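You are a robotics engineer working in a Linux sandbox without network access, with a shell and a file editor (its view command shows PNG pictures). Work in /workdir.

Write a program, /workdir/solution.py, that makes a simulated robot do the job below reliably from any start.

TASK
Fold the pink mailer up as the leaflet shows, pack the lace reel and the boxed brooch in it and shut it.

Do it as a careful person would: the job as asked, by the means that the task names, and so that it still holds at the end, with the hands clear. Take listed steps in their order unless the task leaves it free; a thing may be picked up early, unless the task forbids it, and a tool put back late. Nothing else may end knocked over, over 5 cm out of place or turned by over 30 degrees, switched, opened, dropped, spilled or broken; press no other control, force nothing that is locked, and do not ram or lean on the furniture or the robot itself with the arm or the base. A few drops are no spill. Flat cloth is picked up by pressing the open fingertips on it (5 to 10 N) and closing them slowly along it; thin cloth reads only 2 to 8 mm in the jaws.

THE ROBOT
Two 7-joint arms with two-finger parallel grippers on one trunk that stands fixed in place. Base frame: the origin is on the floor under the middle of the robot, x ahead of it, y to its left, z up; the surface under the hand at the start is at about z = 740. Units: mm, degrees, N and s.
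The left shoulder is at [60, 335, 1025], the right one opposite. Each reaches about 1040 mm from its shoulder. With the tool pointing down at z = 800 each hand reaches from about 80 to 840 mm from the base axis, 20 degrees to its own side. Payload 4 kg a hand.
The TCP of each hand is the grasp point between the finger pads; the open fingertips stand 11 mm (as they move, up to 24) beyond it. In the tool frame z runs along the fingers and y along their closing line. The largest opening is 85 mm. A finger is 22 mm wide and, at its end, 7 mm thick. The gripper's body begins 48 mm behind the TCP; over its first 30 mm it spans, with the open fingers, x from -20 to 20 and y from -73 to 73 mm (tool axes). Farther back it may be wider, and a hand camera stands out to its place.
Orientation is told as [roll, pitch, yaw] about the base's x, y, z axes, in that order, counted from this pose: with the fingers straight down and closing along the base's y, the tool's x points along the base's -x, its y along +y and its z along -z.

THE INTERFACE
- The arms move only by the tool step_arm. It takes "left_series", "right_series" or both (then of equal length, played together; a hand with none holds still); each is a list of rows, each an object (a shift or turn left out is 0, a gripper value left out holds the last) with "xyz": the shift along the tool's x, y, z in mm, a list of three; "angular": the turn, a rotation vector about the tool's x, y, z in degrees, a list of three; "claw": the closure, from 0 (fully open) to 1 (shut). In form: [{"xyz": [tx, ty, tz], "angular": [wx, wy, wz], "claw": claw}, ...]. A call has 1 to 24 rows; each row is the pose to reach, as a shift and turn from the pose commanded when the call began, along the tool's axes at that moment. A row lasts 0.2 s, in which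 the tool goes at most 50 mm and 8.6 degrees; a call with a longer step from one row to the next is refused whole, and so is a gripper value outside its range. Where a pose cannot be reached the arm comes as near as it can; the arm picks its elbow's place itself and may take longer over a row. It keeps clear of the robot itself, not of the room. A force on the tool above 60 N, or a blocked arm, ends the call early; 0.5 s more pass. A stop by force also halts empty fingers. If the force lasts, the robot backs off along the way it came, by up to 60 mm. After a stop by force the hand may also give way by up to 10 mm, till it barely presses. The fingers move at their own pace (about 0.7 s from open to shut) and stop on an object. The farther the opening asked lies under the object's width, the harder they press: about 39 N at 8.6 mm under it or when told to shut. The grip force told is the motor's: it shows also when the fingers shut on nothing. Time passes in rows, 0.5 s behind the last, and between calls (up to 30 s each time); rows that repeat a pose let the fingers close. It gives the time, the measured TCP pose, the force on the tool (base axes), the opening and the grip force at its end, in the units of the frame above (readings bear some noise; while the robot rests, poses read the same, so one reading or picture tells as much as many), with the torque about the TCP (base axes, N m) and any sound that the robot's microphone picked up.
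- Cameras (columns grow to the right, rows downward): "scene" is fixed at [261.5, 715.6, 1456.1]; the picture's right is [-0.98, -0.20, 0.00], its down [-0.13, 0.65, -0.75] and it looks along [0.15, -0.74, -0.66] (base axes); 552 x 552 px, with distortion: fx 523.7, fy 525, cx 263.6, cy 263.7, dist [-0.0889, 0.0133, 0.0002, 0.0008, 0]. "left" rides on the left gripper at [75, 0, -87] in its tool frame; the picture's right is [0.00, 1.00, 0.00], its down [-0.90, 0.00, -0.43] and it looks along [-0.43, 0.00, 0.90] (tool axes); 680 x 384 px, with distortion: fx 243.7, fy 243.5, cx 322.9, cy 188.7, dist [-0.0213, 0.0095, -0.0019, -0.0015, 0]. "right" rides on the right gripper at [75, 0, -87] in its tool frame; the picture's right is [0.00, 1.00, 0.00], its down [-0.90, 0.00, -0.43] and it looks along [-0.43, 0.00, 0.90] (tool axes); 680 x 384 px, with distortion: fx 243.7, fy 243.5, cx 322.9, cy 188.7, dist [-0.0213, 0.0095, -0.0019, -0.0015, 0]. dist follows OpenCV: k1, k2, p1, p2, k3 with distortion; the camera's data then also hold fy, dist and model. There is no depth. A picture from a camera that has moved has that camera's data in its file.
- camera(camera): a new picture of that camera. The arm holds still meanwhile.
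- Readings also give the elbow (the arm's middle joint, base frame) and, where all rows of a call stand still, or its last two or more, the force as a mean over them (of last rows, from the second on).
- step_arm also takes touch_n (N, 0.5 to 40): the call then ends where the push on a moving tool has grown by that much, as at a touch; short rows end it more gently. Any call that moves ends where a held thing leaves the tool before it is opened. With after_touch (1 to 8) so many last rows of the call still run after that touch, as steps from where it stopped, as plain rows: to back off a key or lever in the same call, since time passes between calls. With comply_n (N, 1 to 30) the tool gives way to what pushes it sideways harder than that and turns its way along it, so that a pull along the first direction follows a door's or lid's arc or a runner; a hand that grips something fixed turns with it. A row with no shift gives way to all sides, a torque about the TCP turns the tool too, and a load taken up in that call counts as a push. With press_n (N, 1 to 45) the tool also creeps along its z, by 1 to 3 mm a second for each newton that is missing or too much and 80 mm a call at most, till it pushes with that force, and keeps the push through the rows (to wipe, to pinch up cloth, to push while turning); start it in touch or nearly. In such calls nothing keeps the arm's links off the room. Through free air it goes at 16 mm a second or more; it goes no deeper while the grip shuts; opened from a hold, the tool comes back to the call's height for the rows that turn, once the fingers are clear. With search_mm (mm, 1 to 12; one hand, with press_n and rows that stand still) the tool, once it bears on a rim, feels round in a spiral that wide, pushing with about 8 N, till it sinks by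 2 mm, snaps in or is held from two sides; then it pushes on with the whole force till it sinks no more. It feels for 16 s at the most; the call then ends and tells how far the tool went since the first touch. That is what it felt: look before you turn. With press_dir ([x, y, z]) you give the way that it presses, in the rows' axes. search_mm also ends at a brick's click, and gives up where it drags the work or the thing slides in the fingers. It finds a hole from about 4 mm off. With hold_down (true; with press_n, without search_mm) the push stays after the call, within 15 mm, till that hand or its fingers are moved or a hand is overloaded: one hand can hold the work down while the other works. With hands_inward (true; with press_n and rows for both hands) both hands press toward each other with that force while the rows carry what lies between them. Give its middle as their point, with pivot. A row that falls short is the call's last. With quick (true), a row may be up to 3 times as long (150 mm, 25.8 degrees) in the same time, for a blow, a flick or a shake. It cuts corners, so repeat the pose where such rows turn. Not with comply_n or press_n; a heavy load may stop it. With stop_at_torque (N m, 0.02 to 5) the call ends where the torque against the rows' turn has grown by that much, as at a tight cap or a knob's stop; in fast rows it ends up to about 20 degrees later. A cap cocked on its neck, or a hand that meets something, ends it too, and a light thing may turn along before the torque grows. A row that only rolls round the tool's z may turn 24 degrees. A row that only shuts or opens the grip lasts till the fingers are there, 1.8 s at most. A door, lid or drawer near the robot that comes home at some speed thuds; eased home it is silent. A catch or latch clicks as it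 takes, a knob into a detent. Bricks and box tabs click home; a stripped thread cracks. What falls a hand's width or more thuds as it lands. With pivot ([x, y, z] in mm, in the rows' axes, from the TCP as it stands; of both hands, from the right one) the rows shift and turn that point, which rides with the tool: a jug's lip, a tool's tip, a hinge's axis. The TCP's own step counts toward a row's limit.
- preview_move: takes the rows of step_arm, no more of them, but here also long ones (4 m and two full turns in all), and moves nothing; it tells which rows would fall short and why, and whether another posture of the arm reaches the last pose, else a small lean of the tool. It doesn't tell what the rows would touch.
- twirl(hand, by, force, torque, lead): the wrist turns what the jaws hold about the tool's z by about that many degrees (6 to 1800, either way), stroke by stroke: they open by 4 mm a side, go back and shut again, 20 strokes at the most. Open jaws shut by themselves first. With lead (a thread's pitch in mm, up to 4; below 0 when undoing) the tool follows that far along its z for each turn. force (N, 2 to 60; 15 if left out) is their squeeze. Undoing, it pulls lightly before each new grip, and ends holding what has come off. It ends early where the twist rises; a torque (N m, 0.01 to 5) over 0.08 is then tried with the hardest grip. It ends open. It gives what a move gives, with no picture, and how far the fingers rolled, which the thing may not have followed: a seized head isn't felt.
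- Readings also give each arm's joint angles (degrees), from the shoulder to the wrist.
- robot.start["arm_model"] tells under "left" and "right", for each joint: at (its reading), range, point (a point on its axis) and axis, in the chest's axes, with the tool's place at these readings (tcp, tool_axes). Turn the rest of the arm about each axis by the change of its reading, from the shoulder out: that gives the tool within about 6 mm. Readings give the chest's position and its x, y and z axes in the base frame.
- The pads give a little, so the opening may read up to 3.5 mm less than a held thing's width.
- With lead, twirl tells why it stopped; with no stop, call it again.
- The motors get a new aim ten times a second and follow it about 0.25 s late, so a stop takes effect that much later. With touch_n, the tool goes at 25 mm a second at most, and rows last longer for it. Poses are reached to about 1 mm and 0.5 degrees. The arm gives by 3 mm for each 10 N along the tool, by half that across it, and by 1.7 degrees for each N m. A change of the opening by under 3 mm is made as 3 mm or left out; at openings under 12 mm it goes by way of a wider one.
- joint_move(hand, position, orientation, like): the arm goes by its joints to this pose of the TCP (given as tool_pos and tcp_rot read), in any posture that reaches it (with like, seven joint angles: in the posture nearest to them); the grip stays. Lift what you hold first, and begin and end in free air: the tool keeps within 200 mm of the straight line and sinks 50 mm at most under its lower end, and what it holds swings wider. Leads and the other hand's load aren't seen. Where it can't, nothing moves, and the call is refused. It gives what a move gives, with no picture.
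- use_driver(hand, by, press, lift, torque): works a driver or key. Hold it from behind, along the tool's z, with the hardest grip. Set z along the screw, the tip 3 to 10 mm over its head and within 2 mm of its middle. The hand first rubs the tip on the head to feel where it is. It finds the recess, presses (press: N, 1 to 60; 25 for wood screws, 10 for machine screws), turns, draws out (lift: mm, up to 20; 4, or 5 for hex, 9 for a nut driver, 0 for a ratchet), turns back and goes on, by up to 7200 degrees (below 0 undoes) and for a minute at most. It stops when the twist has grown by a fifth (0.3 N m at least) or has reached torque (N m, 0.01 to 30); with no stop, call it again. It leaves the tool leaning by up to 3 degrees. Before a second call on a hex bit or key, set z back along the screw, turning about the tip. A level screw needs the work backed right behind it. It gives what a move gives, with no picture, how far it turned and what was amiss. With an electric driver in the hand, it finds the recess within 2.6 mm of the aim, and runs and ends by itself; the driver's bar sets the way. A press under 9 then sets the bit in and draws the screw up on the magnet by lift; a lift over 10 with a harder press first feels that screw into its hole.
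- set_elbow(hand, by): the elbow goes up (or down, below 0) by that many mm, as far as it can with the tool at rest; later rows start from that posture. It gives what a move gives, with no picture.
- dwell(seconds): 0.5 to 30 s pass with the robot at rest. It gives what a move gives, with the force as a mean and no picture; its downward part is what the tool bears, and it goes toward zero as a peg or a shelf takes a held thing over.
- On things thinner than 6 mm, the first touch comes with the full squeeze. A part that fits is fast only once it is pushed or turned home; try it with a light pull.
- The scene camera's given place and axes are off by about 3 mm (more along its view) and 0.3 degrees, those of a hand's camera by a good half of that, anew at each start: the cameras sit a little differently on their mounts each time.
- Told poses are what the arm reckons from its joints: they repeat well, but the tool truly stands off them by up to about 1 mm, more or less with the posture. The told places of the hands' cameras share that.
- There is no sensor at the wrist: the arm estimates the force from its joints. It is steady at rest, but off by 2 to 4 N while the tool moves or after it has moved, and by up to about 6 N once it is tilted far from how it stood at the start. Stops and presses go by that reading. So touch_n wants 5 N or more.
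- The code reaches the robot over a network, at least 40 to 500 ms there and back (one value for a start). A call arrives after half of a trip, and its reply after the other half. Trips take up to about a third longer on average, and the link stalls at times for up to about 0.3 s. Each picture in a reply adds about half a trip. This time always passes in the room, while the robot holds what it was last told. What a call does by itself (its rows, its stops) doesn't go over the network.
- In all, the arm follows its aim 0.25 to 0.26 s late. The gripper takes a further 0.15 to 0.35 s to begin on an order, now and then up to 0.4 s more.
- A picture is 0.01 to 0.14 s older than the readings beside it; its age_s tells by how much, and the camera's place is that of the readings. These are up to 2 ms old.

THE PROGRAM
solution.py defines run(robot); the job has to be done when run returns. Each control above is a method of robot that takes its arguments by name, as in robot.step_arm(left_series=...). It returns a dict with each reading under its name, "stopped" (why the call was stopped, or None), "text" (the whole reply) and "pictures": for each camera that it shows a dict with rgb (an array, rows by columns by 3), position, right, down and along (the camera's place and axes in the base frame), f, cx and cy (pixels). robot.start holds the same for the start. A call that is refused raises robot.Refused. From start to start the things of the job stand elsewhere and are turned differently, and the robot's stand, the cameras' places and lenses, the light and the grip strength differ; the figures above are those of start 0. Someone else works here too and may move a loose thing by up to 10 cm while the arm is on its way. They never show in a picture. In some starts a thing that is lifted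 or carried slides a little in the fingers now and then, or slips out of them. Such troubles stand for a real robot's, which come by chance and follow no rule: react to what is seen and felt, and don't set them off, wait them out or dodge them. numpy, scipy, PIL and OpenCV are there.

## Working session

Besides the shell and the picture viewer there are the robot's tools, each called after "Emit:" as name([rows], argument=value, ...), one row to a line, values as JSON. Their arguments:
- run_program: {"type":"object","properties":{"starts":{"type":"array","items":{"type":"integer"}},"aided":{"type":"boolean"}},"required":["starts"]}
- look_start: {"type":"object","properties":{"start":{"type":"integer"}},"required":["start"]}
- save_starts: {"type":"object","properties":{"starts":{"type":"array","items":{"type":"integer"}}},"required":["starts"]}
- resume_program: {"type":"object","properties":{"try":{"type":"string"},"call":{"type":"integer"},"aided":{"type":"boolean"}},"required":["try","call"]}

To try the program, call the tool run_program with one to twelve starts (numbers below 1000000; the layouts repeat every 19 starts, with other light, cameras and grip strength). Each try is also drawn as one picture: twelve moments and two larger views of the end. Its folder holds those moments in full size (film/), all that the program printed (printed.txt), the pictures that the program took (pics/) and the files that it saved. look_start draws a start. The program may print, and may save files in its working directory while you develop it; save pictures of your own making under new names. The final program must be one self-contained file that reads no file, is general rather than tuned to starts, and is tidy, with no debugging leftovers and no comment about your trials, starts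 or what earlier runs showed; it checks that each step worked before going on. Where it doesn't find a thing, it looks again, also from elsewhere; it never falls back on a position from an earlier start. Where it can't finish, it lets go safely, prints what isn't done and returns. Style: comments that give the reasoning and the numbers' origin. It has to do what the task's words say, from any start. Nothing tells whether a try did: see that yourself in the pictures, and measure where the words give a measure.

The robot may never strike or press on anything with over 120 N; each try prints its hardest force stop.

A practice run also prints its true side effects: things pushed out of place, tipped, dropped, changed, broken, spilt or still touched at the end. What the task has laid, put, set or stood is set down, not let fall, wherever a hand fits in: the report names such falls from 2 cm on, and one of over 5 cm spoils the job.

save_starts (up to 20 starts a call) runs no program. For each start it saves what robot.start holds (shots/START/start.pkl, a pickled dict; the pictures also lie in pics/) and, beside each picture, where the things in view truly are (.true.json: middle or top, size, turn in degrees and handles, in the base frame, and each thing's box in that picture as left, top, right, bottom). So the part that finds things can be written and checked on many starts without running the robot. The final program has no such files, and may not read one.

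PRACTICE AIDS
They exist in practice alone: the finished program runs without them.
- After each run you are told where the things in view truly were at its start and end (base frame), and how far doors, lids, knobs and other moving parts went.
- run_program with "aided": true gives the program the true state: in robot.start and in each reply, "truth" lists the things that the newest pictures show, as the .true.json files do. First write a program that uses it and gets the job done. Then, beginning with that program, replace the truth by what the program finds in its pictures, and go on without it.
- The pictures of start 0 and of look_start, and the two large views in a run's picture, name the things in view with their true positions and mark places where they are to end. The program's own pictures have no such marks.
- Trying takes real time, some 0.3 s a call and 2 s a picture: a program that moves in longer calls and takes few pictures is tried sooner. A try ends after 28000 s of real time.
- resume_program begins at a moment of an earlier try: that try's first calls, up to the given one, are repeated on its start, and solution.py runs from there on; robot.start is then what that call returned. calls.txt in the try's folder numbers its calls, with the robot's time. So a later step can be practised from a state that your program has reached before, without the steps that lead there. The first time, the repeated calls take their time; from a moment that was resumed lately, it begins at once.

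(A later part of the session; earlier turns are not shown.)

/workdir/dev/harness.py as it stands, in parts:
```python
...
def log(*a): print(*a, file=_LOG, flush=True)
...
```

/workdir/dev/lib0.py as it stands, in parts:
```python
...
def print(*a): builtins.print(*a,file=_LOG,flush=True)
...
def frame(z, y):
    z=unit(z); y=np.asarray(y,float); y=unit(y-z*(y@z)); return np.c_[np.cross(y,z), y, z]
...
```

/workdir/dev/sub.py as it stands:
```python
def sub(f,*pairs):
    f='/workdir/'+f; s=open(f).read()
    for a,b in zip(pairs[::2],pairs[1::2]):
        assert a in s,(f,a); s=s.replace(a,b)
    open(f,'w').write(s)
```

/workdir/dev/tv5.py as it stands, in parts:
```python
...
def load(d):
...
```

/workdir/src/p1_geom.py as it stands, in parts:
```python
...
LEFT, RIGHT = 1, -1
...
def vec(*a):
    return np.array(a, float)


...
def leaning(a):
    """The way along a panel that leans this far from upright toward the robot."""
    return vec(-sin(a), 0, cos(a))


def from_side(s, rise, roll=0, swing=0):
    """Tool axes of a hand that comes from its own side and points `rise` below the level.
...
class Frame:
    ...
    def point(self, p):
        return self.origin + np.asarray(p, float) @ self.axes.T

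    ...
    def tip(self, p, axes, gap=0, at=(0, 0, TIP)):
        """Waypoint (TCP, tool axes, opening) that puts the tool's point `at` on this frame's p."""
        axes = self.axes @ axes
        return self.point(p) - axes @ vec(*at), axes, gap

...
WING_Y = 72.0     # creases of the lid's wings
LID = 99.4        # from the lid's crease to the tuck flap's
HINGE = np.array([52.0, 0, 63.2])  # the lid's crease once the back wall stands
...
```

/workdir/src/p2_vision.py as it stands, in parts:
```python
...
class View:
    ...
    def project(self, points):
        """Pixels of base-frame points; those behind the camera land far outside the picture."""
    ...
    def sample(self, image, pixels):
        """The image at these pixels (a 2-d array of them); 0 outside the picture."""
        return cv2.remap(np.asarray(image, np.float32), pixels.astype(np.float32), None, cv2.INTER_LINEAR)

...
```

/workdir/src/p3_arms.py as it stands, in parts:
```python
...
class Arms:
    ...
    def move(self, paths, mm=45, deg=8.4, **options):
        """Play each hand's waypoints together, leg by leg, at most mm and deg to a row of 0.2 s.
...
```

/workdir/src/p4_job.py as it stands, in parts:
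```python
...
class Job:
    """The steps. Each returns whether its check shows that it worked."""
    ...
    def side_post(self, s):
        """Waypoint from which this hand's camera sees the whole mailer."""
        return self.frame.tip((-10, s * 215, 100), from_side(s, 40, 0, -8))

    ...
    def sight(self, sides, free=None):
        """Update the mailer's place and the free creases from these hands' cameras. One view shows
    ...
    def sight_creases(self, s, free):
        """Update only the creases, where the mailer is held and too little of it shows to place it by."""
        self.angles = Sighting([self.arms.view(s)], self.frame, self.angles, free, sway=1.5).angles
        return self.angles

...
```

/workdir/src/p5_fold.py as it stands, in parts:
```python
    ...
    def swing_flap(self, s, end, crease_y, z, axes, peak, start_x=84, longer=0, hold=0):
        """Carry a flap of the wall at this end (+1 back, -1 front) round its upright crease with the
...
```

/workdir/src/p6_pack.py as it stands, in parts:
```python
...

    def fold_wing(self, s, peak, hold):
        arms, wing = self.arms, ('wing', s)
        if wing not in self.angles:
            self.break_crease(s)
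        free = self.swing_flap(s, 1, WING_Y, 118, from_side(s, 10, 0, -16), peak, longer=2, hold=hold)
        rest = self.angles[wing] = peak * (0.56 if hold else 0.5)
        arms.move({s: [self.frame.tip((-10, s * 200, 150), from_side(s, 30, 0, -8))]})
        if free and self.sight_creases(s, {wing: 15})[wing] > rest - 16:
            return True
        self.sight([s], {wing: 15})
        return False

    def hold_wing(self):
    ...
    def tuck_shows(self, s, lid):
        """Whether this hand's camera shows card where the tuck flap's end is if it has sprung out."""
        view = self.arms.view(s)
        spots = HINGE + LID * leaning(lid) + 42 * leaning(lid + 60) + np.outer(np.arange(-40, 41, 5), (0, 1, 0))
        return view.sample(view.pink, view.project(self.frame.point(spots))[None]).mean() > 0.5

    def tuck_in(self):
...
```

```bash
cd /workdir && cat src/p2_vision.py src/p3_arms.py
```

```text
# -------------------------------------------------------------------------------------------------
# Vision
# -------------------------------------------------------------------------------------------------

class View:
    """A picture with its camera. Colours are judged against the green of the table top in the
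    same picture, since exposure and colour cast differ between cameras."""

    def __init__(self, picture, mount=np.zeros(6)):
        self.told = (np.asarray(picture['position'], float),
                     np.array([picture[k] for k in ('right', 'down', 'along')], float))
        self.remount(mount)
        self.focal = vec(picture['f'], picture.get('fy', picture['f']))
        self.centre = vec(picture['cx'], picture['cy'])
        self.lens = picture.get('dist', np.zeros(5))
        self.rgb = cv2.GaussianBlur(np.asarray(picture['rgb'], np.float32), (0, 0), 0.7)
        red, self.green, blue = np.moveaxis(self.rgb, -1, 0)
        # The table is the greenest large thing in any view; the grippers are darker than 45.
        lit = self.green > min(45, np.median(self.green))
        ratio = red / (self.green + 1)
        table = np.median(self.rgb[lit & (ratio <= np.percentile(ratio[lit], 5) + 0.08)], 0) + 1
        # Zero on the table in light or shade, and linear in the pixel, so blur doesn't shift edges.
        self.red = red - self.green * float(table[0] / table[1])
        self.redness = self.red / (self.green + 10)
        yellowness = (self.green * float(table[2] / table[1]) - blue) / (self.green + 10)
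        # Redness is 0 +- 0.04 on the table, about 0.15 on white and 0.35 or more on the card (less
        # where red is overexposed). The wooden floor is as red as the card, but much yellower.
        self.table = (self.redness < 0.075) & (self.green > 0.33 * table[1])
        self.pink = ((self.redness > np.where(red > 240, 0.1, 0.22)) & (red > 0.4 * table[0])
                     & (yellowness < 0.1 * self.redness))

    def remount(self, mount):
        """Correct the told place by a shift along and a turn about the camera's own axes."""
        self.position = self.told[0] + mount[:3] @ self.told[1]
        self.axes = rx(mount[3]) @ ry(mount[4]) @ rz(mount[5]) @ self.told[1]

    def project(self, points):
        """Pixels of base-frame points; those behind the camera land far outside the picture."""
        p = (np.asarray(points, float) - self.position) @ self.axes.T
        x, y = np.moveaxis(p[..., :2] / np.maximum(p[..., 2:], 5.0), -1, 0)
        k1, k2, p1, p2, k3 = self.lens
        r2 = x * x + y * y
        near = np.minimum(1.0, 3.0 / (r2 + 1e-9))  # the lens model ends at the picture's corners
        r2 = r2 * near
        radial = 1 + r2 * (k1 + r2 * (k2 + r2 * k3))
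        u = x * radial + 2 * p1 * x * y * near + p2 * (r2 + 2 * x * x * near)
        v = y * radial + p1 * (r2 + 2 * y * y * near) + 2 * p2 * x * y * near
        return np.clip(np.stack([u, v], -1) * self.focal + self.centre, -8000, 8000)

    def sample(self, image, pixels):
        """The image at these pixels (a 2-d array of them); 0 outside the picture."""
        return cv2.remap(np.asarray(image, np.float32), pixels.astype(np.float32), None, cv2.INTER_LINEAR)

    def plan(self, image, x, y, z):
        """The image as it lies on the level plane at height z, at these grids of x and y."""
        return self.sample(image, self.project(np.dstack([x, y, np.full(x.shape, z)])))


def rings_of(pixels):
    """The rim's pixels, split into one ring for each face of each panel."""
    return np.split(pixels, np.cumsum([len(p) for _, p in RIMS])[:-1])


def cover(view, pixels, scale):
    """Mask of what the mailer with these rim pixels covers, at this scale of the picture."""
    mask = np.zeros([int(scale * n) for n in view.green.shape], np.uint8)
    rings = rings_of(pixels)
    for upper, lower in zip(rings[::2], rings[1::2]):
        hull = cv2.convexHull(np.round(8 * scale * np.vstack([upper, lower])).astype(np.int32))
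        cv2.fillConvexPoly(mask, hull, 1, shift=3)
    return mask


def silhouette(view, pixels):
    """Which of the rim's pixels lie on the mailer's silhouette, and their outward normals."""
    height, width = view.green.shape
    mask, rings = cover(view, pixels, 2), rings_of(pixels)  # twice as fine: an edge is 2 pixels wide
    tangent = np.vstack([np.roll(r, -1, 0) - np.roll(r, 1, 0) for r in rings])
    normal = tangent[:, ::-1] * (1, -1) / (np.linalg.norm(tangent, axis=1, keepdims=True) + 1e-9)
    steps = vec(-4, -0.8, 0.8, 4)[:, None]
    covered = view.sample(mask, 2 * (pixels[:, None] + steps * normal[:, None])) > 0.5
    flip = ~covered[:, :2].any(1) & covered[:, 2]
    edge = flip | ~covered[:, 2:].any(1) & covered[:, 1]
    edge &= (pixels > 4).all(1) & (pixels < (width - 5, height - 5)).all(1)
    normal[flip] *= -1
    return np.flatnonzero(edge), normal[edge]


def card_edges(view, pixels, normals, reach):
    """For each pixel, how far along its normal the nearest step from card to table lies (else nan)."""
    steps = np.arange(-reach - 3, reach + 3.01, 0.5)
    line = pixels[:, None] + steps[:, None] * normals[:, None]
    red, pink, table = (view.sample(image, line) for image in (view.red, view.pink, view.table))
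    # The step is where the profile crosses the mean of its values 2.5 pixels to either side.
    excess = red[:, 5:-5] - (red[:, :-10] + red[:, 10:]) / 2
    clean = (pink[:, :-10] > 0.5) & (table[:, 10:] > 0.5)
    crossing = clean[:, :-1] & (excess[:, :-1] >= 0) & (excess[:, 1:] < 0)
    where = steps[5:-6] + 0.5 * excess[:, :-1] / np.maximum(excess[:, :-1] - excess[:, 1:], 1e-6)
    where = np.where(crossing, where, np.inf)
    nearest = where[np.arange(len(where)), np.abs(where).argmin(1)]
    return np.where(np.isfinite(nearest), nearest, np.nan)


def fit_outline(views, draw, guess, spread, reaches=(14, 10, 7, 4, 3, 2, 2)):
    """Fit parameters so that the mailer's silhouette lies on the edges between card and table.

    draw(parameters) gives the rim's pixels in each view; guess and spread are the prior; reaches
    are the search widths in pixels. Returns parameters, their spread and the number of points hit.
    """
    prior, p = np.diag(1 / np.square(spread)), guess.copy()
    for reach in reaches:
        moved = [draw(p + step) for step in 0.1 * np.eye(len(p))]
        slopes, misses = [np.zeros((0, len(p)))], [np.zeros(0)]
        for k, (view, pixels) in enumerate(zip(views, draw(p))):
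            index, normals = silhouette(view, pixels)
            if len(index):
                misses.append(card_edges(view, pixels[index], normals, reach))
                slopes.append(np.stack([((m[k] - pixels)[index] * normals).sum(1) / 0.1 for m in moved], 1))
        slopes, misses = np.vstack(slopes), np.concatenate(misses)
        slopes, misses = slopes[~np.isnan(misses)], misses[~np.isnan(misses)]
        step = np.zeros(len(p))
        for _ in range(6):  # Cauchy weights; neighbours on an edge count as a quarter each
            weight = 0.25 / (1 + ((misses - slopes @ step) / (0.3 * reach)) ** 2)
            information = slopes.T @ (weight[:, None] * slopes) + prior
            step = np.linalg.solve(information, slopes.T @ (weight * misses) + prior @ (guess - p))
        p += step
    return p, np.sqrt(np.diag(np.linalg.inv(information))), int((np.abs(misses - slopes @ step) < 1).sum())


def fit_area(views, draw, guess, spread):
    """Rough fit from far off: step each parameter while the mailer covers more card and less table."""
    evidence = [1.0 * view.pink - view.table for view in views]

    def score(p):  # a step of one spread has to win 30 pixels
        covered = sum(e[cover(view, pixels, 1) > 0].sum() for e, view, pixels in zip(evidence, views, draw(p)))
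        return covered - 30 * np.abs((p - guess) / spread).sum()

    p, best = guess, score(guess)
    for size in (4, 2, 1, 0.5):
        before = -np.inf
        while best > before:
            before = best
            for step in size * np.diag(spread):
                best, p = max((best, p), *((score(q), q) for q in (p + step, p - step)), key=lambda c: c[0])
    return p


class Sighting:
    """The mailer's place, and the angles of the creases in `free` (name -> spread), from pictures.
    `sway` is the spread of its place beforehand."""

    def __init__(self, views, frame, angles, free=None, sway=6):
        free = free or {}

        def draw(p):
            points = rim_points(Frame(*p[:3]), {**angles, **dict(zip(free, p[3:]))})
            return [view.project(points) for view in views]

        spread = vec(sway, sway, sway / 2, *free.values())
        rough = fit_area(views, draw, vec(frame.x, frame.y, frame.yaw, *(angles.get(n, 0) for n in free)), spread)
        p, spread, self.support = fit_outline(views, draw, rough, spread)
        self.frame = Frame(*p[:3])
        self.angles = {**angles, **dict(zip(free, p[3:]))}
        self.spread = dict(zip(['x', 'y', 'yaw', *free], spread))


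def calibrate(views, frame):
    """The hand cameras' mounts and the flat blank's place, from views (side -> list) taken with
    different turns of the wrists: a mount's error turns with the wrist, and the blank stays."""
    def mounts(p):
        return {LEFT: p[3:9], RIGHT: p[9:15]}

    def draw(p):
        points = rim_points(Frame(*p[:3]), {})
        for s in HAND:
            for view in views[s]:
                view.remount(mounts(p)[s])
        return [view.project(points) for s in HAND for view in views[s]]

    mount_spread = [2.0] * 3 + [0.2] * 3  # as the robot's description gives it
    p, _, support = fit_outline([view for s in HAND for view in views[s]], draw,
                                vec(frame.x, frame.y, frame.yaw, *[0] * 12), vec(10, 10, 5, *2 * mount_spread))
    return mounts(p), Frame(*p[:3]), support


def table_grid(step):
    """x and y of a grid over all of the table that the hands can reach."""
    return np.meshgrid(np.arange(100, 900, step), np.arange(-700, 700, step), indexing='ij')


def find_blank(views):
    """Rough place of the flat blank: its outline is matched with a plan of card against table."""
    step, half = 5.0, 62
    x, y = table_grid(step)
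    plan = np.clip(sum(v.plan(1.0 * v.pink - v.table, x, y, TABLE_Z + CARD) for v in views), -1, 1)
    plan = np.pad(plan, half)
    best = (-np.inf, None)
    for yaw in range(0, 360, 4):
        shape = np.zeros((2 * half + 1, 2 * half + 1), np.float32)
        for _, _, _, outline in PATTERN.values():
            corners = np.array(outline, float) @ rz(yaw)[:2, :2].T / step + half
            cv2.fillConvexPoly(shape, np.round(8 * corners[:, ::-1]).astype(np.int32), 1, shift=3)
        shape = 2 * shape - cv2.dilate(shape, np.ones((11, 11)))  # card +1, a band round it -1
        score = cv2.matchTemplate(plan, shape, cv2.TM_CCORR) / np.abs(shape).sum()
        cell = np.unravel_index(score.argmax(), score.shape)
        if score[cell] > best[0]:
            best = (score[cell], Frame(x[cell], y[cell], wrap(yaw)))
    return best[1] if best[0] > 0.5 else None


def find_table_edge(views):
    """x of the table's near edge as a line (slope, intercept) over y, from views straight above it."""
    x, y = table_grid(2.0)
    found = []
    for view in views:
        top = view.plan(view.table, x, y, TABLE_Z) > 0.5
        # Pieces of the table are large; stray greenish spots on the floor or the stand are not.
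        _, labels, stats, _ = cv2.connectedComponentsWithStats(
            cv2.morphologyEx(top.astype(np.uint8), cv2.MORPH_OPEN, np.ones((7, 7))))
        top = (labels > 0) & (stats[labels, cv2.CC_STAT_AREA] > 6000)
        beyond = view.plan(~view.pink, x, y, TABLE_Z) > 0.5  # in view, and not the card's overhang
        found += [(y[i, j], x[i, j]) for j, i in enumerate(top.argmax(0))
                  if i >= 8 and beyond[i - 8:i - 2, j].all() and abs(y[i, j] - view.position[1]) < 350]
    if len(found) < 80:
        return None
    y, x = np.array(found).T
    near = np.abs(x - np.percentile(x, 30)) < 20
    for width in (10, 5, 3):
        line = np.polyfit(y[near], x[near], 1)
        near = np.abs(np.polyval(line, y) - x) < width
        if near.sum() < 80:
            return None
    return line


ITEM_WIDTH, ITEM_HEIGHT = 54.0, 18.0  # both the reel and the brooch's box
ITEM_SCORE = 0.55                     # their outlines score 0.65 to 0.9, anything else under 0.45


def fit_item(view, x, y, z, shape, reach=14):
    """(score, Frame) of the 'round' or 'square' top at height z near x, y. Both tops are lighter
    than their sides, the table and the card; a score of 1 is a strong step all round."""
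    margin = reach + 42
    gx, gy = np.meshgrid(x + np.arange(-margin, margin + 1), y + np.arange(-margin, margin + 1), indexing='ij')
    light = np.log(cv2.GaussianBlur(view.plan(view.green, gx, gy, z), (0, 0), 0.8) + 10)
    slope = np.stack(np.gradient(light))
    slope /= np.linalg.norm(slope, axis=0) + 0.02  # so that a shadow's edge can't outweigh the rest
    if shape == 'round':
        normals = np.c_[cos(np.arange(0, 360, 5)), sin(np.arange(0, 360, 5))]
        points, yaws = ITEM_WIDTH / 2 * normals, [0]
    else:
        normals = np.repeat([(1, 0), (0, 1), (-1, 0), (0, -1)], 18, 0)
        points = ITEM_WIDTH / 2 * normals + np.tile(np.linspace(-24, 24, 18), 4)[:, None] * normals[:, ::-1]
        yaws = range(-45, 45, 2)
    best = (-1.0, None)
    for yaw in yaws:
        turn = rz(yaw)[:2, :2].T
        corners = np.round(points @ turn).astype(int) + 42
        score = sum(-np.tensordot(n, slope[:, i:i + 2 * reach + 1, j:j + 2 * reach + 1], 1)
                    for (i, j), n in zip(corners, normals @ turn)) / len(points)
        i, j = np.unravel_index(score.argmax(), score.shape)
        if score[i, j] > best[0]:
            best = (score[i, j], Frame(x + i - reach, y + j - reach, yaw))
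    return best


def find_rose(view, item):
    """x and y of the rose on this thing's top; the origin if there is none. Unlike the outline, it
    shows in the hand's shade too. It covers 75 mm2 or more, with a redness of 0.5 or more."""
    x, y = np.meshgrid(item.x + np.arange(-22, 23), item.y + np.arange(-22, 23))
    red = view.plan(np.clip(view.redness, 0, 0.9) * (view.green > 15), x, y, TABLE_Z + ITEM_HEIGHT)
    rose = red > max(0.3, 0.7 * np.percentile(red, 99))
    return vec(x[rose].mean(), y[rose].mean()) if rose.sum() > 20 else vec(0, 0)


def find_items(views):
    """shape -> Frame of the reel and the brooch's box where they lie on the table. Both bear a
    small rose, and unlike the leaflet's drawings they have bare table round them."""
    def ring(inner, outer):
        radius = np.hypot(*np.mgrid[-outer:outer + 1:2, -outer:outer + 1:2])
        inside = (radius >= inner) & (radius <= outer)
        return inside / inside.sum()

    x, y = table_grid(2.0)
    z = TABLE_Z + ITEM_HEIGHT
    best = {}
    for view in views:
        red = view.plan(np.clip(view.redness, 0, 0.8) * (view.green > 45), x, y, z)
        rose = cv2.filter2D(red, -1, ring(0, 4)) - cv2.filter2D(red, -1, ring(14, 18))
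        bare = cv2.filter2D(view.plan(view.table, x, y, z), -1, ring(44, 60))
        card = cv2.filter2D(view.plan(view.pink, x, y, z), -1, ring(34, 40))
        peak = (rose > 0.1) & (rose == cv2.dilate(rose, np.ones((21, 21))))
        for i, j in np.argwhere(peak & (bare > 0.3) & (card < 0.3)):
            score, place, shape = max(((*fit_item(view, x[i, j], y[i, j], z, shape), shape)
                                       for shape in ('round', 'square')), key=lambda fit: fit[0])
            if score > best.get(shape, (ITEM_SCORE,))[0]:
                best[shape] = (score, place)
    return {shape: place for shape, (_, place) in best.items()}


# -------------------------------------------------------------------------------------------------
# Arms
# -------------------------------------------------------------------------------------------------

class Failed(Exception):
    """A step didn't work and can't be put right."""


class Slipped(Exception):
    """The thing being carried has left the jaws."""


class Arms:
    """Moves by absolute waypoints (TCP, tool axes, opening); a None in one keeps the last value."""

    def __init__(self, robot):
        self.robot, self.now = robot, robot.start
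        self.aim = {s: self.pose(s) for s in HAND}  # the commanded poses, which rows count from
        self.strained = set()  # hands whose commanded pose is only estimated, after a push
        self.mounts = {s: np.zeros(6) for s in HAND}
        self.clicks = 0

    def pose(self, s):
        turn = Rotation.from_euler('xyz', self.now[HAND[s] + '_tcp_rot'], degrees=True)
        return vec(*self.now[HAND[s] + '_tool_pos']), turn.as_matrix() @ DOWN

    def force(self, s):
        return vec(*self.now[HAND[s] + '_force'])

    def gap(self, s):
        return self.now[HAND[s] + '_finger_gap']

    def squeeze(self, s):
        return self.now[HAND[s] + '_finger_force']

    def joints(self, s):
        return self.now[HAND[s] + '_joint angles']

    def load(self, s):
        return np.linalg.norm(self.force(s))

    def miss(self, s):
        return np.linalg.norm(self.pose(s)[0] - self.aim[s][0])

    def settle(self, s):
        """In free air, and after a stop, the measured pose is the commanded one."""
        self.aim[s] = self.pose(s)
        self.strained.discard(s)

    def note(self, reply):
        self.now = reply
        self.clicks += str(reply.get('heard', '')).count('click')

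    def view(self, s):
        return View(self.robot.camera(camera=HAND[s])['pictures'][HAND[s]], self.mounts[s])

    def wait(self, seconds):
        self.note(self.robot.dwell(seconds=seconds))

    def grip(self, s, gap):
        """In a call of its own, so that the fingers are there before the arm goes on."""
        self.move({s: [(None, None, gap)] * 2})

    def release(self, s, gap):
        """Open, and end a push, so that the hand doesn't dive when it comes free."""
        self.move({s: [(*self.pose(s), gap)] * 3})

    def press(self, s, newtons, rows=3, hold=True, turn=np.eye(3)):
        """Bear straight down; with hold the push stays while the other hand works."""
        position, axes = self.aim[s]
        self.play({s: [(position, turn @ axes, None)] * rows}, press_n=newtons, hold_down=hold,
                  press_dir=(axes.T @ vec(0, 0, -1)).tolist())
        self.settle(s)
        self.strained.add(s)
        if hold:  # the arm gives 3 mm for 10 N
            self.aim[s] = self.aim[s][0] - 0.3 * self.force(s) * (0.5, 0.5, 1), turn @ axes

    def move(self, paths, mm=45, deg=8.4, **options):
        """Play each hand's waypoints together, leg by leg, at most mm and deg to a row of 0.2 s.
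        Returns False if a touch ended the move."""
        rows = {s: [] for s in paths}
        last = dict(self.aim)
        for k in range(max(map(len, paths.values()))):
            legs, count = {}, 1
            for s, path in paths.items():
                position, axes, gap = path[min(k, len(path) - 1)]
                position = last[s][0] if position is None else position
                axes = last[s][1] if axes is None else axes
                shift, turn = position - last[s][0], Rotation.from_matrix(last[s][1].T @ axes).as_rotvec()
                legs[s], last[s] = (*last[s], shift, turn, gap), (position, axes)
                size = max(np.linalg.norm(shift) / mm, np.degrees(np.linalg.norm(turn)) / deg)
                count = max(count, int(np.ceil(size - 1e-6)))
            for s, (position, axes, shift, turn, gap) in legs.items():
                rows[s] += [(position + f * shift, axes @ Rotation.from_rotvec(f * turn).as_matrix(), gap)
                            for f in np.arange(1, count + 1) / count]
        return self.play(rows, **options)

    def play(self, rows, carrying=False, **options):
        for first in range(0, max(map(len, rows.values())), 24):
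            series = {}
            for s, path in rows.items():
                origin, start = self.aim[s]
                series[HAND[s] + '_series'] = [
                    {'xyz': ((position - origin) @ start).tolist(),
                     'angular': Rotation.from_matrix(start.T @ axes).as_rotvec(degrees=True).tolist(),
                     **({} if gap is None else {'claw': float(np.clip(1 - gap / 85, 0, 1))})}
                    for position, axes, gap in path[first:first + 24]]
                self.aim[s] = path[first:first + 24][-1][:2]
            self.note(self.robot.step_arm(**series, **options))
            stopped = self.now['stopped'] or ''
            short = re.search(r'out of reach.*?row (\d+).*?short by ([\d.]+) mm', self.now['text'])
            for s in rows:
                if stopped or short or (s in self.strained and self.load(s) < 6):
                    self.settle(s)
            if 'held thing' in stopped and carrying:
                raise Slipped
            # The rest still has to be played if only a flap has passed between the jaws, or if a
            # joint's stop has kept a hand a few mm from one row.
            if 'held thing' in stopped or (short and not stopped and float(short.group(2)) < 12):
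                row = re.search(r'row (\d+)', stopped) or short
                first += int(row.group(1)) - bool(stopped) if row else 0
                return self.move({s: path[first:] for s, path in rows.items()}, carrying=carrying, **options)
            if stopped and 'touch_n' in options:
                return False
            if stopped or short:
                raise Failed(stopped or 'a hand cannot reach its place')
            if 'press_n' not in options and any(self.load(s) < 6 and self.miss(s) > 25 for s in rows):
                raise Failed('a hand did not get where it was sent')
        return True

    def take_posture(self, s, position, axes, joints):
        """Go there in the posture nearest to these joint angles, or stay if the robot finds no way."""
        turn = Rotation.from_matrix(axes @ DOWN.T).as_euler('xyz', degrees=True)
        with contextlib.suppress(self.robot.Refused):
            self.note(self.robot.joint_move(hand=HAND[s], position=position.tolist(),
                                            orientation=turn.tolist(), like=list(joints)))
            self.settle(s)
```

```bash
cd /workdir && cat dev/tv5.py | head -40; ls runs | tail -40; cat dev/build.py
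```

```text
import glob,json,pickle,time,sys
from PIL import Image
exec(''.join(open(f).read() for f in sorted(glob.glob('/workdir/src/p*.py'))))
np.set_printoptions(suppress=True,precision=1,linewidth=220)
def load(d):
    R=pickle.load(open(d+'/record.pkl','rb')); files=sorted(f for f in glob.glob(d+'/pics/*.png') if not f.split('/')[-1].startswith('000'))
    out=[];k=0;cur=None
    for r in R:
        if r[0]=='sight': cur=dict(frame=Frame(*r[1]),angles=r[2],sides=list(r[3][0]),free=r[3][1] if len(r[3])>1 else None,mounts=r[5],views=[]); out.append(cur); continue
        f=files[k]; k+=1; assert r[1] in f
        if cur and len(cur['views'])<len(cur['sides']):
            pic=json.load(open(f[:-4]+'.json')); pic['rgb']=np.array(Image.open(f).convert('RGB'))
            cur['views'].append(View(pic,cur['mounts'][LEFT if r[1]=='left' else RIGHT]))
    return out
if __name__=='__main__':
  rng=np.random.default_rng(0)
  for d in sorted(glob.glob('/workdir/runs/070_*')):
    S=load(d)
    for i,one in ((0,False),(6,False),(7,False),(7,True)):
        c=S[i]; V=c['views'][:1] if one else c['views']; ref=Sighting(V,c['frame'],c['angles'],c['free']); txt=''
        for r,a in ((40,0),(70,0),(100,0),(100,15)):
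            t=rng.uniform(0,360); g=c['frame'].shifted(r*cos(t),r*sin(t),a)
            s1=Sighting(V,g,c['angles'],c['free'])
            s2=Sighting(V,Sighting(V,g,c['angles'],sway=24).frame,c['angles'],c['free'])
            txt+='  %d: %.0f/%d %.0f/%d'%(r,s1.frame.offset(ref.frame)[0],s1.support,s2.frame.offset(ref.frame)[0],s2.support)
        print(d[-7:],i,one,ref.support,txt,flush=True)
062_start28
062_start33
062_start35
063_start35
064_start35
065_start17
065_start20
065_start24
065_start31
066_start21
066_start6
066_start7
066_start8
067_start21
068_start21
069_start10
069_start13
069_start2
069_start7
070_start10
070_start15
070_start16
070_start7
071_start38
071_start43
071_start50
071_start56
072_start16
073_start39
073_start40
073_start41
073_start42
073_start47
073_start49
073_start52
073_start55
074_start42
075_start42
076_start42
077_start42
"""build.py steps(comma list | a..b) [run_dir state_name] [+extra.py]   or   build.py final"""
import sys,glob,pickle,base64,re
args=[a for a in sys.argv[1:] if not a.startswith('+')]; extra=''.join(open(a[1:]).read() for a in sys.argv[1:] if a.startswith('+'))
src=''.join(open(f).read() for f in sorted(glob.glob('/workdir/src/p*.py')))
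if args[0]=='final':
    open('/workdir/solution.py','w').write(src.rstrip()+'\n'); sys.exit()
steps=args[0].split(',')
if '..' in args[0]:
    order=re.findall(r'\(Job\.(\w+),',src); a,b=args[0].split('..'); steps=order[order.index(a) if a else 0:order.index(b)+1 if b else None]
n,st=0,None
if len(args)>1:
    d=glob.glob('/workdir/runs/%s*'%args[1])[0]; S=pickle.load(open(d+'/states.pkl','rb')); n,st=S[args[2] if len(args)>2 else steps[0] if steps[0] in S else 'end']
    st=base64.b64encode(st).decode(); print('resume',d.split('/')[-1],'call',n)
open('/workdir/solution.py','w').write(src+open('/workdir/dev/harness.py').read()+extra+'\nRUN_STEPS=%r\nFIRST_CALL=%d\nSTATE=%r\n'%(steps,n,st))
print(steps)
```

```bash
cd /workdir && cat > dev/tv6.py <<'E'
# is an upright outer face classed as pink under every light? (last sighting before packing: side walls from both posts)
import sys; sys.argv=['x']
exec(open('/workdir/dev/tv5.py').read().split("if __name__")[0])
import os
for d in sorted(glob.glob('/workdir/runs/06[0-9]_*')+glob.glob('/workdir/runs/07[0-2]_*')):
    try: S=load(d)
    except Exception as e: continue
    C=[c for c in S if c['free'] and ('outer',LEFT) in c['free'] and ('outer',RIGHT) in c['free'] and len(c['views'])==2]
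    if not C: continue
    c=C[-1]; t=''
    for s,v in zip(c['sides'],c['views']):
        spots=[(x,s*85,z) for x in (-30,0,30) for z in (15,30,45)]
        px=v.project(c['frame'].point(spots))[None]
        t+=' pink %.2f red %.2f rgb %s'%(v.sample(v.pink,px).mean(),v.sample(v.redness,px).mean(),v.sample(v.rgb,px).mean((0,1)).round())
    print(d[-11:],t,flush=True)
E
python dev/tv6.py
```

```text
/061_start3  pink 1.00 red 0.49 rgb [107.  72.  68.] pink 1.00 red 0.48 rgb [102.  69.  68.]
/061_start4  pink 1.00 red 0.52 rgb [128.  86.  82.] pink 1.00 red 0.46 rgb [105.  73.  71.]
062_start19  pink 1.00 red 0.49 rgb [113.  79.  77.] pink 1.00 red 0.45 rgb [103.  72.  72.]
062_start28  pink 1.00 red 0.44 rgb [91. 70. 69.] pink 1.00 red 0.47 rgb [96. 66. 65.]
062_start33  pink 1.00 red 0.44 rgb [78. 56. 56.] pink 1.00 red 0.45 rgb [94. 66. 66.]
065_start17  pink 1.00 red 0.52 rgb [101.  67.  60.] pink 1.00 red 0.49 rgb [96. 64. 60.]
065_start20  pink 1.00 red 0.51 rgb [116.  77.  70.] pink 1.00 red 0.51 rgb [90. 60. 56.]
065_start24  pink 1.00 red 0.52 rgb [115.  79.  75.] pink 1.00 red 0.46 rgb [95. 68. 66.]
065_start31  pink 1.00 red 0.49 rgb [116.  79.  75.] pink 1.00 red 0.47 rgb [98. 67. 64.]
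/066_start6  pink 1.00 red 0.52 rgb [104.  73.  73.] pink 1.00 red 0.46 rgb [81. 58. 57.]
/066_start8  pink 1.00 red 0.54 rgb [110.  70.  65.] pink 1.00 red 0.49 rgb [96. 64. 60.]
069_start10  pink 1.00 red 0.51 rgb [96. 65. 64.] pink 1.00 red 0.46 rgb [93. 65. 66.]
069_start13  pink 1.00 red 0.53 rgb [119.  80.  76.] pink 1.00 red 0.45 rgb [95. 68. 69.]
/069_start2  pink 1.00 red 0.52 rgb [154. 103.  98.] pink 1.00 red 0.45 rgb [126.  91.  93.]
070_start10  pink 1.00 red 0.51 rgb [95. 65. 63.] pink 1.00 red 0.45 rgb [92. 64. 65.]
070_start15  pink 1.00 red 0.52 rgb [146.  97.  89.] pink 1.00 red 0.52 rgb [98. 63. 58.]
070_start16  pink 1.00 red 0.47 rgb [104.  75.  77.] pink 1.00 red 0.45 rgb [106.  76.  80.]
/070_start7  pink 1.00 red 0.54 rgb [128.  84.  80.] pink 1.00 red 0.48 rgb [102.  70.  71.]
```

```bash
cd /workdir && cat > /tmp/e.py <<'E'
exec(open('dev/sub.py').read())
sub('src/p6_pack.py','''    def fold_wing(self, s, peak, hold):
        arms, wing = self.arms, ('wing', s)
        if wing not in self.angles:
            self.break_crease(s)
        free = self.swing_flap(s, 1, WING_Y, 118, from_side(s, 10, 0, -16), peak, longer=2, hold=hold)
        rest = self.angles[wing] = peak * (0.56 if hold else 0.5)
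        arms.move({s: [self.frame.tip((-10, s * 200, 150), from_side(s, 30, 0, -8))]})
        if free and self.sight_creases(s, {wing: 15})[wing] > rest - 16:
            return True
        self.sight([s], {wing: 15})
        return False
''','''    def card_shows(self, s, spots):
        """Whether this hand's camera shows card at most of these places."""
        view = self.arms.view(s)
        return view.sample(view.pink, view.project(self.frame.point(spots))[None]).mean() > 0.5

    def fold_wing(self, s, peak, hold):
        """Swing the wing round like an ear. It is checked from low down: from higher up it would
        have the box behind it, pink on pink."""
        arms, wing, axes = self.arms, ('wing', s), from_side(s, 10, 0, -16)
        if wing not in self.angles:
            self.break_crease(s)
        free = self.swing_flap(s, 1, WING_Y, 118, axes, peak, longer=2, hold=hold)
        arms.move({s: [self.frame.tip((21, s * 190, 80), axes)]})
        if free and self.card_shows(s, [(x, s * WING_Y, z) for x in (15, 20, 25) for z in (118, 124, 130)]):
            self.angles[wing] = 0.55 * peak
            return True
        self.angles[wing] = 15
        arms.move({s: [self.side_post(s)]})
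        self.sight([s], {wing: 15})
        return False
''','''        """Whether this hand's camera shows card where the tuck flap's end is if it has sprung out."""
        view = self.arms.view(s)
        spots = HINGE + LID * leaning(lid) + 42 * leaning(lid + 60) + np.outer(np.arange(-40, 41, 5), (0, 1, 0))
        return view.sample(view.pink, view.project(self.frame.point(spots))[None]).mean() > 0.5
''','''        """Whether there is card where the tuck flap's end is if it has sprung out."""
        end = HINGE + LID * leaning(lid) + 42 * leaning(lid + 60)
        return self.card_shows(s, [end + vec(0, y, 0) for y in range(-40, 41, 5)])
''')
E
python /tmp/e.py
cat > dev/x3.py <<'E'
_cs = Job.card_shows
def card_shows(self, s, spots):
    v = self.arms.view(s); px = v.project(self.frame.point(spots))[None]
    log('   card', v.sample(v.pink, px).mean(), v.sample(v.rgb, px).mean((0, 1)).round(), 'table', np.median(v.rgb[v.table], 0), px[0].mean(0))
    return v.sample(v.pink, px).mean() > 0.5
Job.card_shows = card_shows
_bc = Job.break_crease
def break_crease(self, s):
    _bc(self, s)
    p, R = self.arms.aim[s]
    self.arms.move({s: [self.frame.tip((21, s * 190, 80), from_side(s, 10, 0, -16))]})
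    self.card_shows(s, [(x, s * WING_Y, z) for x in (15, 20, 25) for z in (118, 124, 130)])
    self.arms.move({s: [(p, R, None)]})
Job.break_crease = break_crease
E
python dev/build.py hold_lid.. 074_start42 +dev/x2.py +dev/x3.py; cat dev/x2.py
```

```text
resume 074_start42 call 149
['hold_lid', 'first_wing', 'hold_wing', 'second_wing', 'tuck_in', 'shut_lid', 'clear_hands']
_restore = restore
def restore(job, d):
    _restore(job, d)
    for s in HAND: job.arms.settle(s)
```

Emit:
resume_program(try="073_start42", call=144, aided=true)

```text
start 42: the program ran to its end; ended at 458 s after 52 calls; force stops 0; side effects: none; picture: runs/078_start42/film.png
truly, at the start (base frame, mm): pink mailer middle [507.0, -117.0, 741.0], turned -54.0 degrees; lace reel middle [497.0, 167.0, 749.0], turned -171.0 degrees; pink mailer inside top [510.0, -114.0, 743.0], turned -54.0 degrees; boxed brooch middle [546.0, -477.0, 749.0], turned 76.0 degrees; pink mailer left lid wing middle [584.0, 57.0, 741.0], turned to 0.0 degrees (shut 90.0, open 0.0); pink mailer left back ear middle [513.0, 14.0, 741.0], turned to 0.0 degrees (shut 90.0, open 0.0); pink mailer left wall top middle [419.0, 5.0, 741.0], turned to -0.0 degrees (shut 90.0, open 0.0); pink mailer lid middle [640.0, -20.0, 741.0], turned to -0.0 degrees (shut 90.0, open 0.0); pink mailer left outer wall middle [440.0, -24.0, 741.0], turned to -0.0 degrees (shut 90.0, open 0.0); pink mailer right front ear middle [501.0, -248.0, 741.0], turned to -0.0 degrees (shut 90.0, open 0.0); pink mailer back wall middle [575.0, -68.0, 741.0], turned to -0.0 degrees (shut 90.0, open 0.0); pink mailer left inner wall middle [399.0, 32.0, 741.0], turned to -0.0 degrees (shut 90.0, open 0.0); pink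 mailer tuck flap middle [703.0, 25.0, 741.0], turned to -0.0 degrees (shut 90.0, open 0.0); pink mailer right inner wall middle [615.0, -265.0, 741.0], turned to -0.0 degrees (shut 90.0, open 0.0); pink mailer right wall top middle [595.0, -238.0, 741.0], turned to -0.0 degrees (shut 90.0, open 0.0); pink mailer right outer wall middle [575.0, -210.0, 741.0], turned to -0.0 degrees (shut 90.0, open 0.0)
truly, at the end (base frame, mm): pink mailer right wall top middle [504.0, -206.0, 804.0], turned to 94.1 degrees (shut 90.0, open 0.0); pink mailer left wall top middle [504.0, -45.0, 804.0], turned to 92.9 degrees (shut 90.0, open 0.0); pink mailer right outer wall middle [504.0, -209.0, 773.0], turned to 89.6 degrees (shut 90.0, open 0.0); pink mailer left outer wall middle [504.0, -42.0, 773.0], turned to 89.6 degrees (shut 90.0, open 0.0); pink mailer right lid wing middle [505.0, -196.0, 779.0], turned to 94.9 degrees (shut 90.0, open 0.0); pink mailer right inner wall middle [504.0, -202.0, 773.0], turned to 85.2 degrees (shut 90.0, open 0.0); pink mailer left inner wall middle [504.0, -49.0, 774.0], turned to 86.5 degrees (shut 90.0, open 0.0); pink mailer left lid wing middle [506.0, -59.0, 780.0], turned to 103.3 degrees (shut 90.0, open 0.0); pink mailer lid middle [504.0, -126.0, 802.0], turned to 91.5 degrees (shut 90.0, open 0.0); pink mailer front wall middle [452.0, -125.0, 773.0], turned to 89.2 degrees (shut 90.0, open 0.0); pink mailer tuck flap middle [455.0, -125.0, 772.0], turned to 88.1 degrees (shut 90.0, open 0.0); pink mailer back wall middle [555.0, -126.0, 773.0], turned to 91.2 degrees (shut 90.0, open 0.0)
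truly, parts that move: pink mailer left lid wing turns from 90 (shut) to 0 (open) degrees: 0 at the start, 0 to 172 on the way, 103.3 at the end; pink mailer left back ear turns from 90 (shut) to 0 (open) degrees: 0 at the start, 0 to 89.4 on the way, 89.4 at the end; pink mailer left wall top turns from 90 (shut) to 0 (open) degrees: -0 at the start, -0 to 93 on the way, 92.9 at the end; pink mailer lid turns from 90 (shut) to 0 (open) degrees: -0 at the start, -0 to 91.5 on the way, 91.5 at the end; pink mailer left outer wall turns from 90 (shut) to 0 (open) degrees: -0 at the start, -0 to 89.6 on the way, 89.6 at the end; pink mailer right front ear turns from 90 (shut) to 0 (open) degrees: -0 at the start, -0 to 89.5 on the way, 89.4 at the end; pink mailer back wall turns from 90 (shut) to 0 (open) degrees: -0 at the start, -0 to 91.2 on the way, 91.2 at the end; pink mailer left inner wall turns from 90 (shut) to 0 (open) degrees: -0 at the start, -0 to 87.6 on the way, 86.5 at the end
```

```bash
cd /workdir && cat runs/078_start42/log.txt | cut -c1-170; ls runs/078_start42/pics/*.png
```

```text
150 t355 hold_lid:1320 l F-1,0,0 e1 g0 r F-2,1,2 e0 g0 [505 -155 1 t0] lbe=89 lfe=89 liw=87 low=90 lwt=92 rbe=89 rfe=89 riw=85 row=90 rwt=94  
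   sight [-0.5  1.2  0.1] +- [0.3 0.3 0.2] n150 l 0(nan)
153 t360 hold_lid:1324 r F-2,2,2 e1 g36  bw=89 fw=90  
154 t362 hold_lid:1325 r F-2,2,2 e1 g3    
155 t364 hold_lid:1329 r F-3,0,11 e1 g3 z119.5 G16    
== hold_lid done; call 155; frame [ 504.5 -153.8    1.1] err [-0.5  1.2  0.1]
156 t366 break_crease:1339 l F0,0,-1 e1 g30    
157 t367 break_crease:1340 l F0,2,1 e0 g30    
158 t371 break_crease:1341 l F-1,0,1 e1 g3 [504 -155 1 t0] llw=27  
159 t373 break_crease:1342 l F-1,0,0 e1 g24 [505 -155 1 t0] llw=10  
160 t375 break_crease:1653 l F-1,0,1 e1 g0    
   card 0.006076389 [73. 75. 70.] table [122.  141.8 139.7] [363.3  87.5]
162 t377 break_crease:1655 l F0,0,0 e1 g0    
163 t380 swing_flap:1056 l F-2,2,0 e1 g0 [503 -156 2 t0] llw=138 rlw=2  
164 t382 swing_flap:1060 l F0,0,-1 e1 g0 [504 -155 2 t0] llw=72  
165 t384 fold_wing:1356 l F0,0,0 e1 g0    
   card 1.0 [109.  75.  78.] table [114.7 133.4 131.4] [363.9  87.8]
== first_wing done; call 166; frame [ 504.5 -153.8    1.1] err [ 0.5  1.2 -0.9]
167 t386 hold_wing:1372 l F2,1,0 e1 g50    
168 t388 hold_wing:1373 l F-2,3,0 e1 g50  llw=121  
169 t391 hold_wing:1374 l F-1,-2,0 e2 g6 [505 -154 1 t0] llw=172 rlw=-0  
170 t392 hold_wing:1379 l F-2,0,12 e1 g6 z131.0 G20 [505 -154 1 t1]   
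== hold_wing done; call 170; frame [ 504.5 -153.8    1.1] err [-0.5  0.2  0.1]
171 t394 break_crease:1337 r F-1,2,2 e2 g30 [505 -154 1 t2] l=2  
172 t396 break_crease:1340 r F-2,2,1 e2 g30    
173 t399 break_crease:1341 r F-2,2,0 e1 g3 [504 -153 0 t2] rlw=27  
174 t401 break_crease:1342 r F-3,2,2 e1 g24  rlw=10  
175 t403 break_crease:1653 r F-2,3,1 e2 g0    
   card 0.0 [109. 115. 101.] table [124.9 140.  135.3] [278.6  85.5]
177 t405 break_crease:1655 r F-2,2,1 e1 g0    
178 t409 swing_flap:1056 r F-5,1,1 e1 g0 [503 -151 -1 t3] rlw=168  
179 t411 swing_flap:1059 l F1,0,12 e4 g6 r F-5,2,1 e1 g0    
180 t414 swing_flap:1060 r F-2,2,1 e1 g0 [503 -152 -1 t2] rlw=95  
181 t415 fold_wing:1356 r F-2,2,1 e1 g0    
   card 1.0 [84. 56. 57.] table [119.5 133.7 129.2] [278.7  86.3]
== second_wing done; call 182; frame [ 504.5 -153.8    1.1] err [ 1.5 -1.8  2.1]
183 t418 tuck_in:1412 r F0,1,0 e1 g0    
184 t422 tuck_in:1415 r F2,0,4 e3 g0  tf=89  
185 t425 swing:1409 l F1,0,6 e3 g6 r F-3,1,1 e1 g0 [509 -152 0 t0] l=50 tf=109  
186 t427 swing:1409 l F2,0,6 e4 g6 r F-3,0,1 e1 g0 [510 -152 1 t0] bw=91 l=62 tf=108  
187 t428 swing:1409 l F3,0,6 e4 g6 r F-1,0,0 e1 g0 [509 -152 1 t0] l=65 tf=106  
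188 t430 tuck_in:1422 r F-1,1,0 e1 g0    
   card 0.0 [108. 115. 108.] table [122.4 133.9 125. ] [318.9  76.7]
   tuck_shows False
190 t432 tuck_in:1429 r F1,1,1 e2 g0 [508 -152 1 t0]   
191 t434 tuck_in:1430 l F0,0,7 e3 g15  llw=156  
192 t436 tuck_in:1431 l F-1,0,0 e7 g16 [504 -126 0 t0] llw=103  
== tuck_in done; call 192; frame [ 504.5 -153.8    1.1] err [  0.5 -27.8   1.1]
193 t438 shut_lid:1440 r F0,0,1 e1 g0  l=87 tf=92  
194 t440 shut_lid:1441 r F-2,0,11 e6 g0 z86.1 G10  l=92 tf=88  
195 t444 shut_lid:1442 l F-1,0,-1 e0 g16 r F-2,0,11 e0 g0    
196 t446 shut_lid:1443 r F0,1,-1 e4 g0    
197 t450 shut_lid:1444 l F-1,1,1 e1 g0 r F-1,2,1 e2 g0    
198 t454 shut_lid:1445 l F0,1,1 e1 g0 r F-1,1,1 e2 g0    
   sight [-2.   1.5 -0. ] +- [0.3 0.3 0.3] n199 l 90(92)
== shut_lid done; call 200; frame [ 502.  -124.5   -0. ] err [-2.   1.5 -0. ]
    lace reel true [20. 26. 12.] -172.0 0 seen [20.2  0.5  0. ] 0.0
    boxed brooch true [ -8. -34.  12.] 90.0 0 seen [-10.8 -59.5   0. ] -1.0
201 t458 clear_hands:1452 l F-1,1,0 e1 g85 r F-2,1,-1 e1 g85    
== clear_hands done; call 201; frame [ 502.  -124.5   -0. ] err [-2.   1.5 -0. ]
ALL DONE bw=91 fw=89 l=92 lbe=89 lfe=89 liw=86 llw=103 low=90 lwt=93 rbe=89 rfe=89 riw=85 rlw=95 row=90 rwt=94 tf=88
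runs/078_start42/pics/179_left.png
runs/078_start42/pics/180_right.png
runs/078_start42/pics/190_left.png
runs/078_start42/pics/195_left.png
runs/078_start42/pics/206_right.png
runs/078_start42/pics/213_right.png
runs/078_start42/pics/220_right.png
runs/078_start42/pics/231_left.png
runs/078_start42/pics/232_right.png
```

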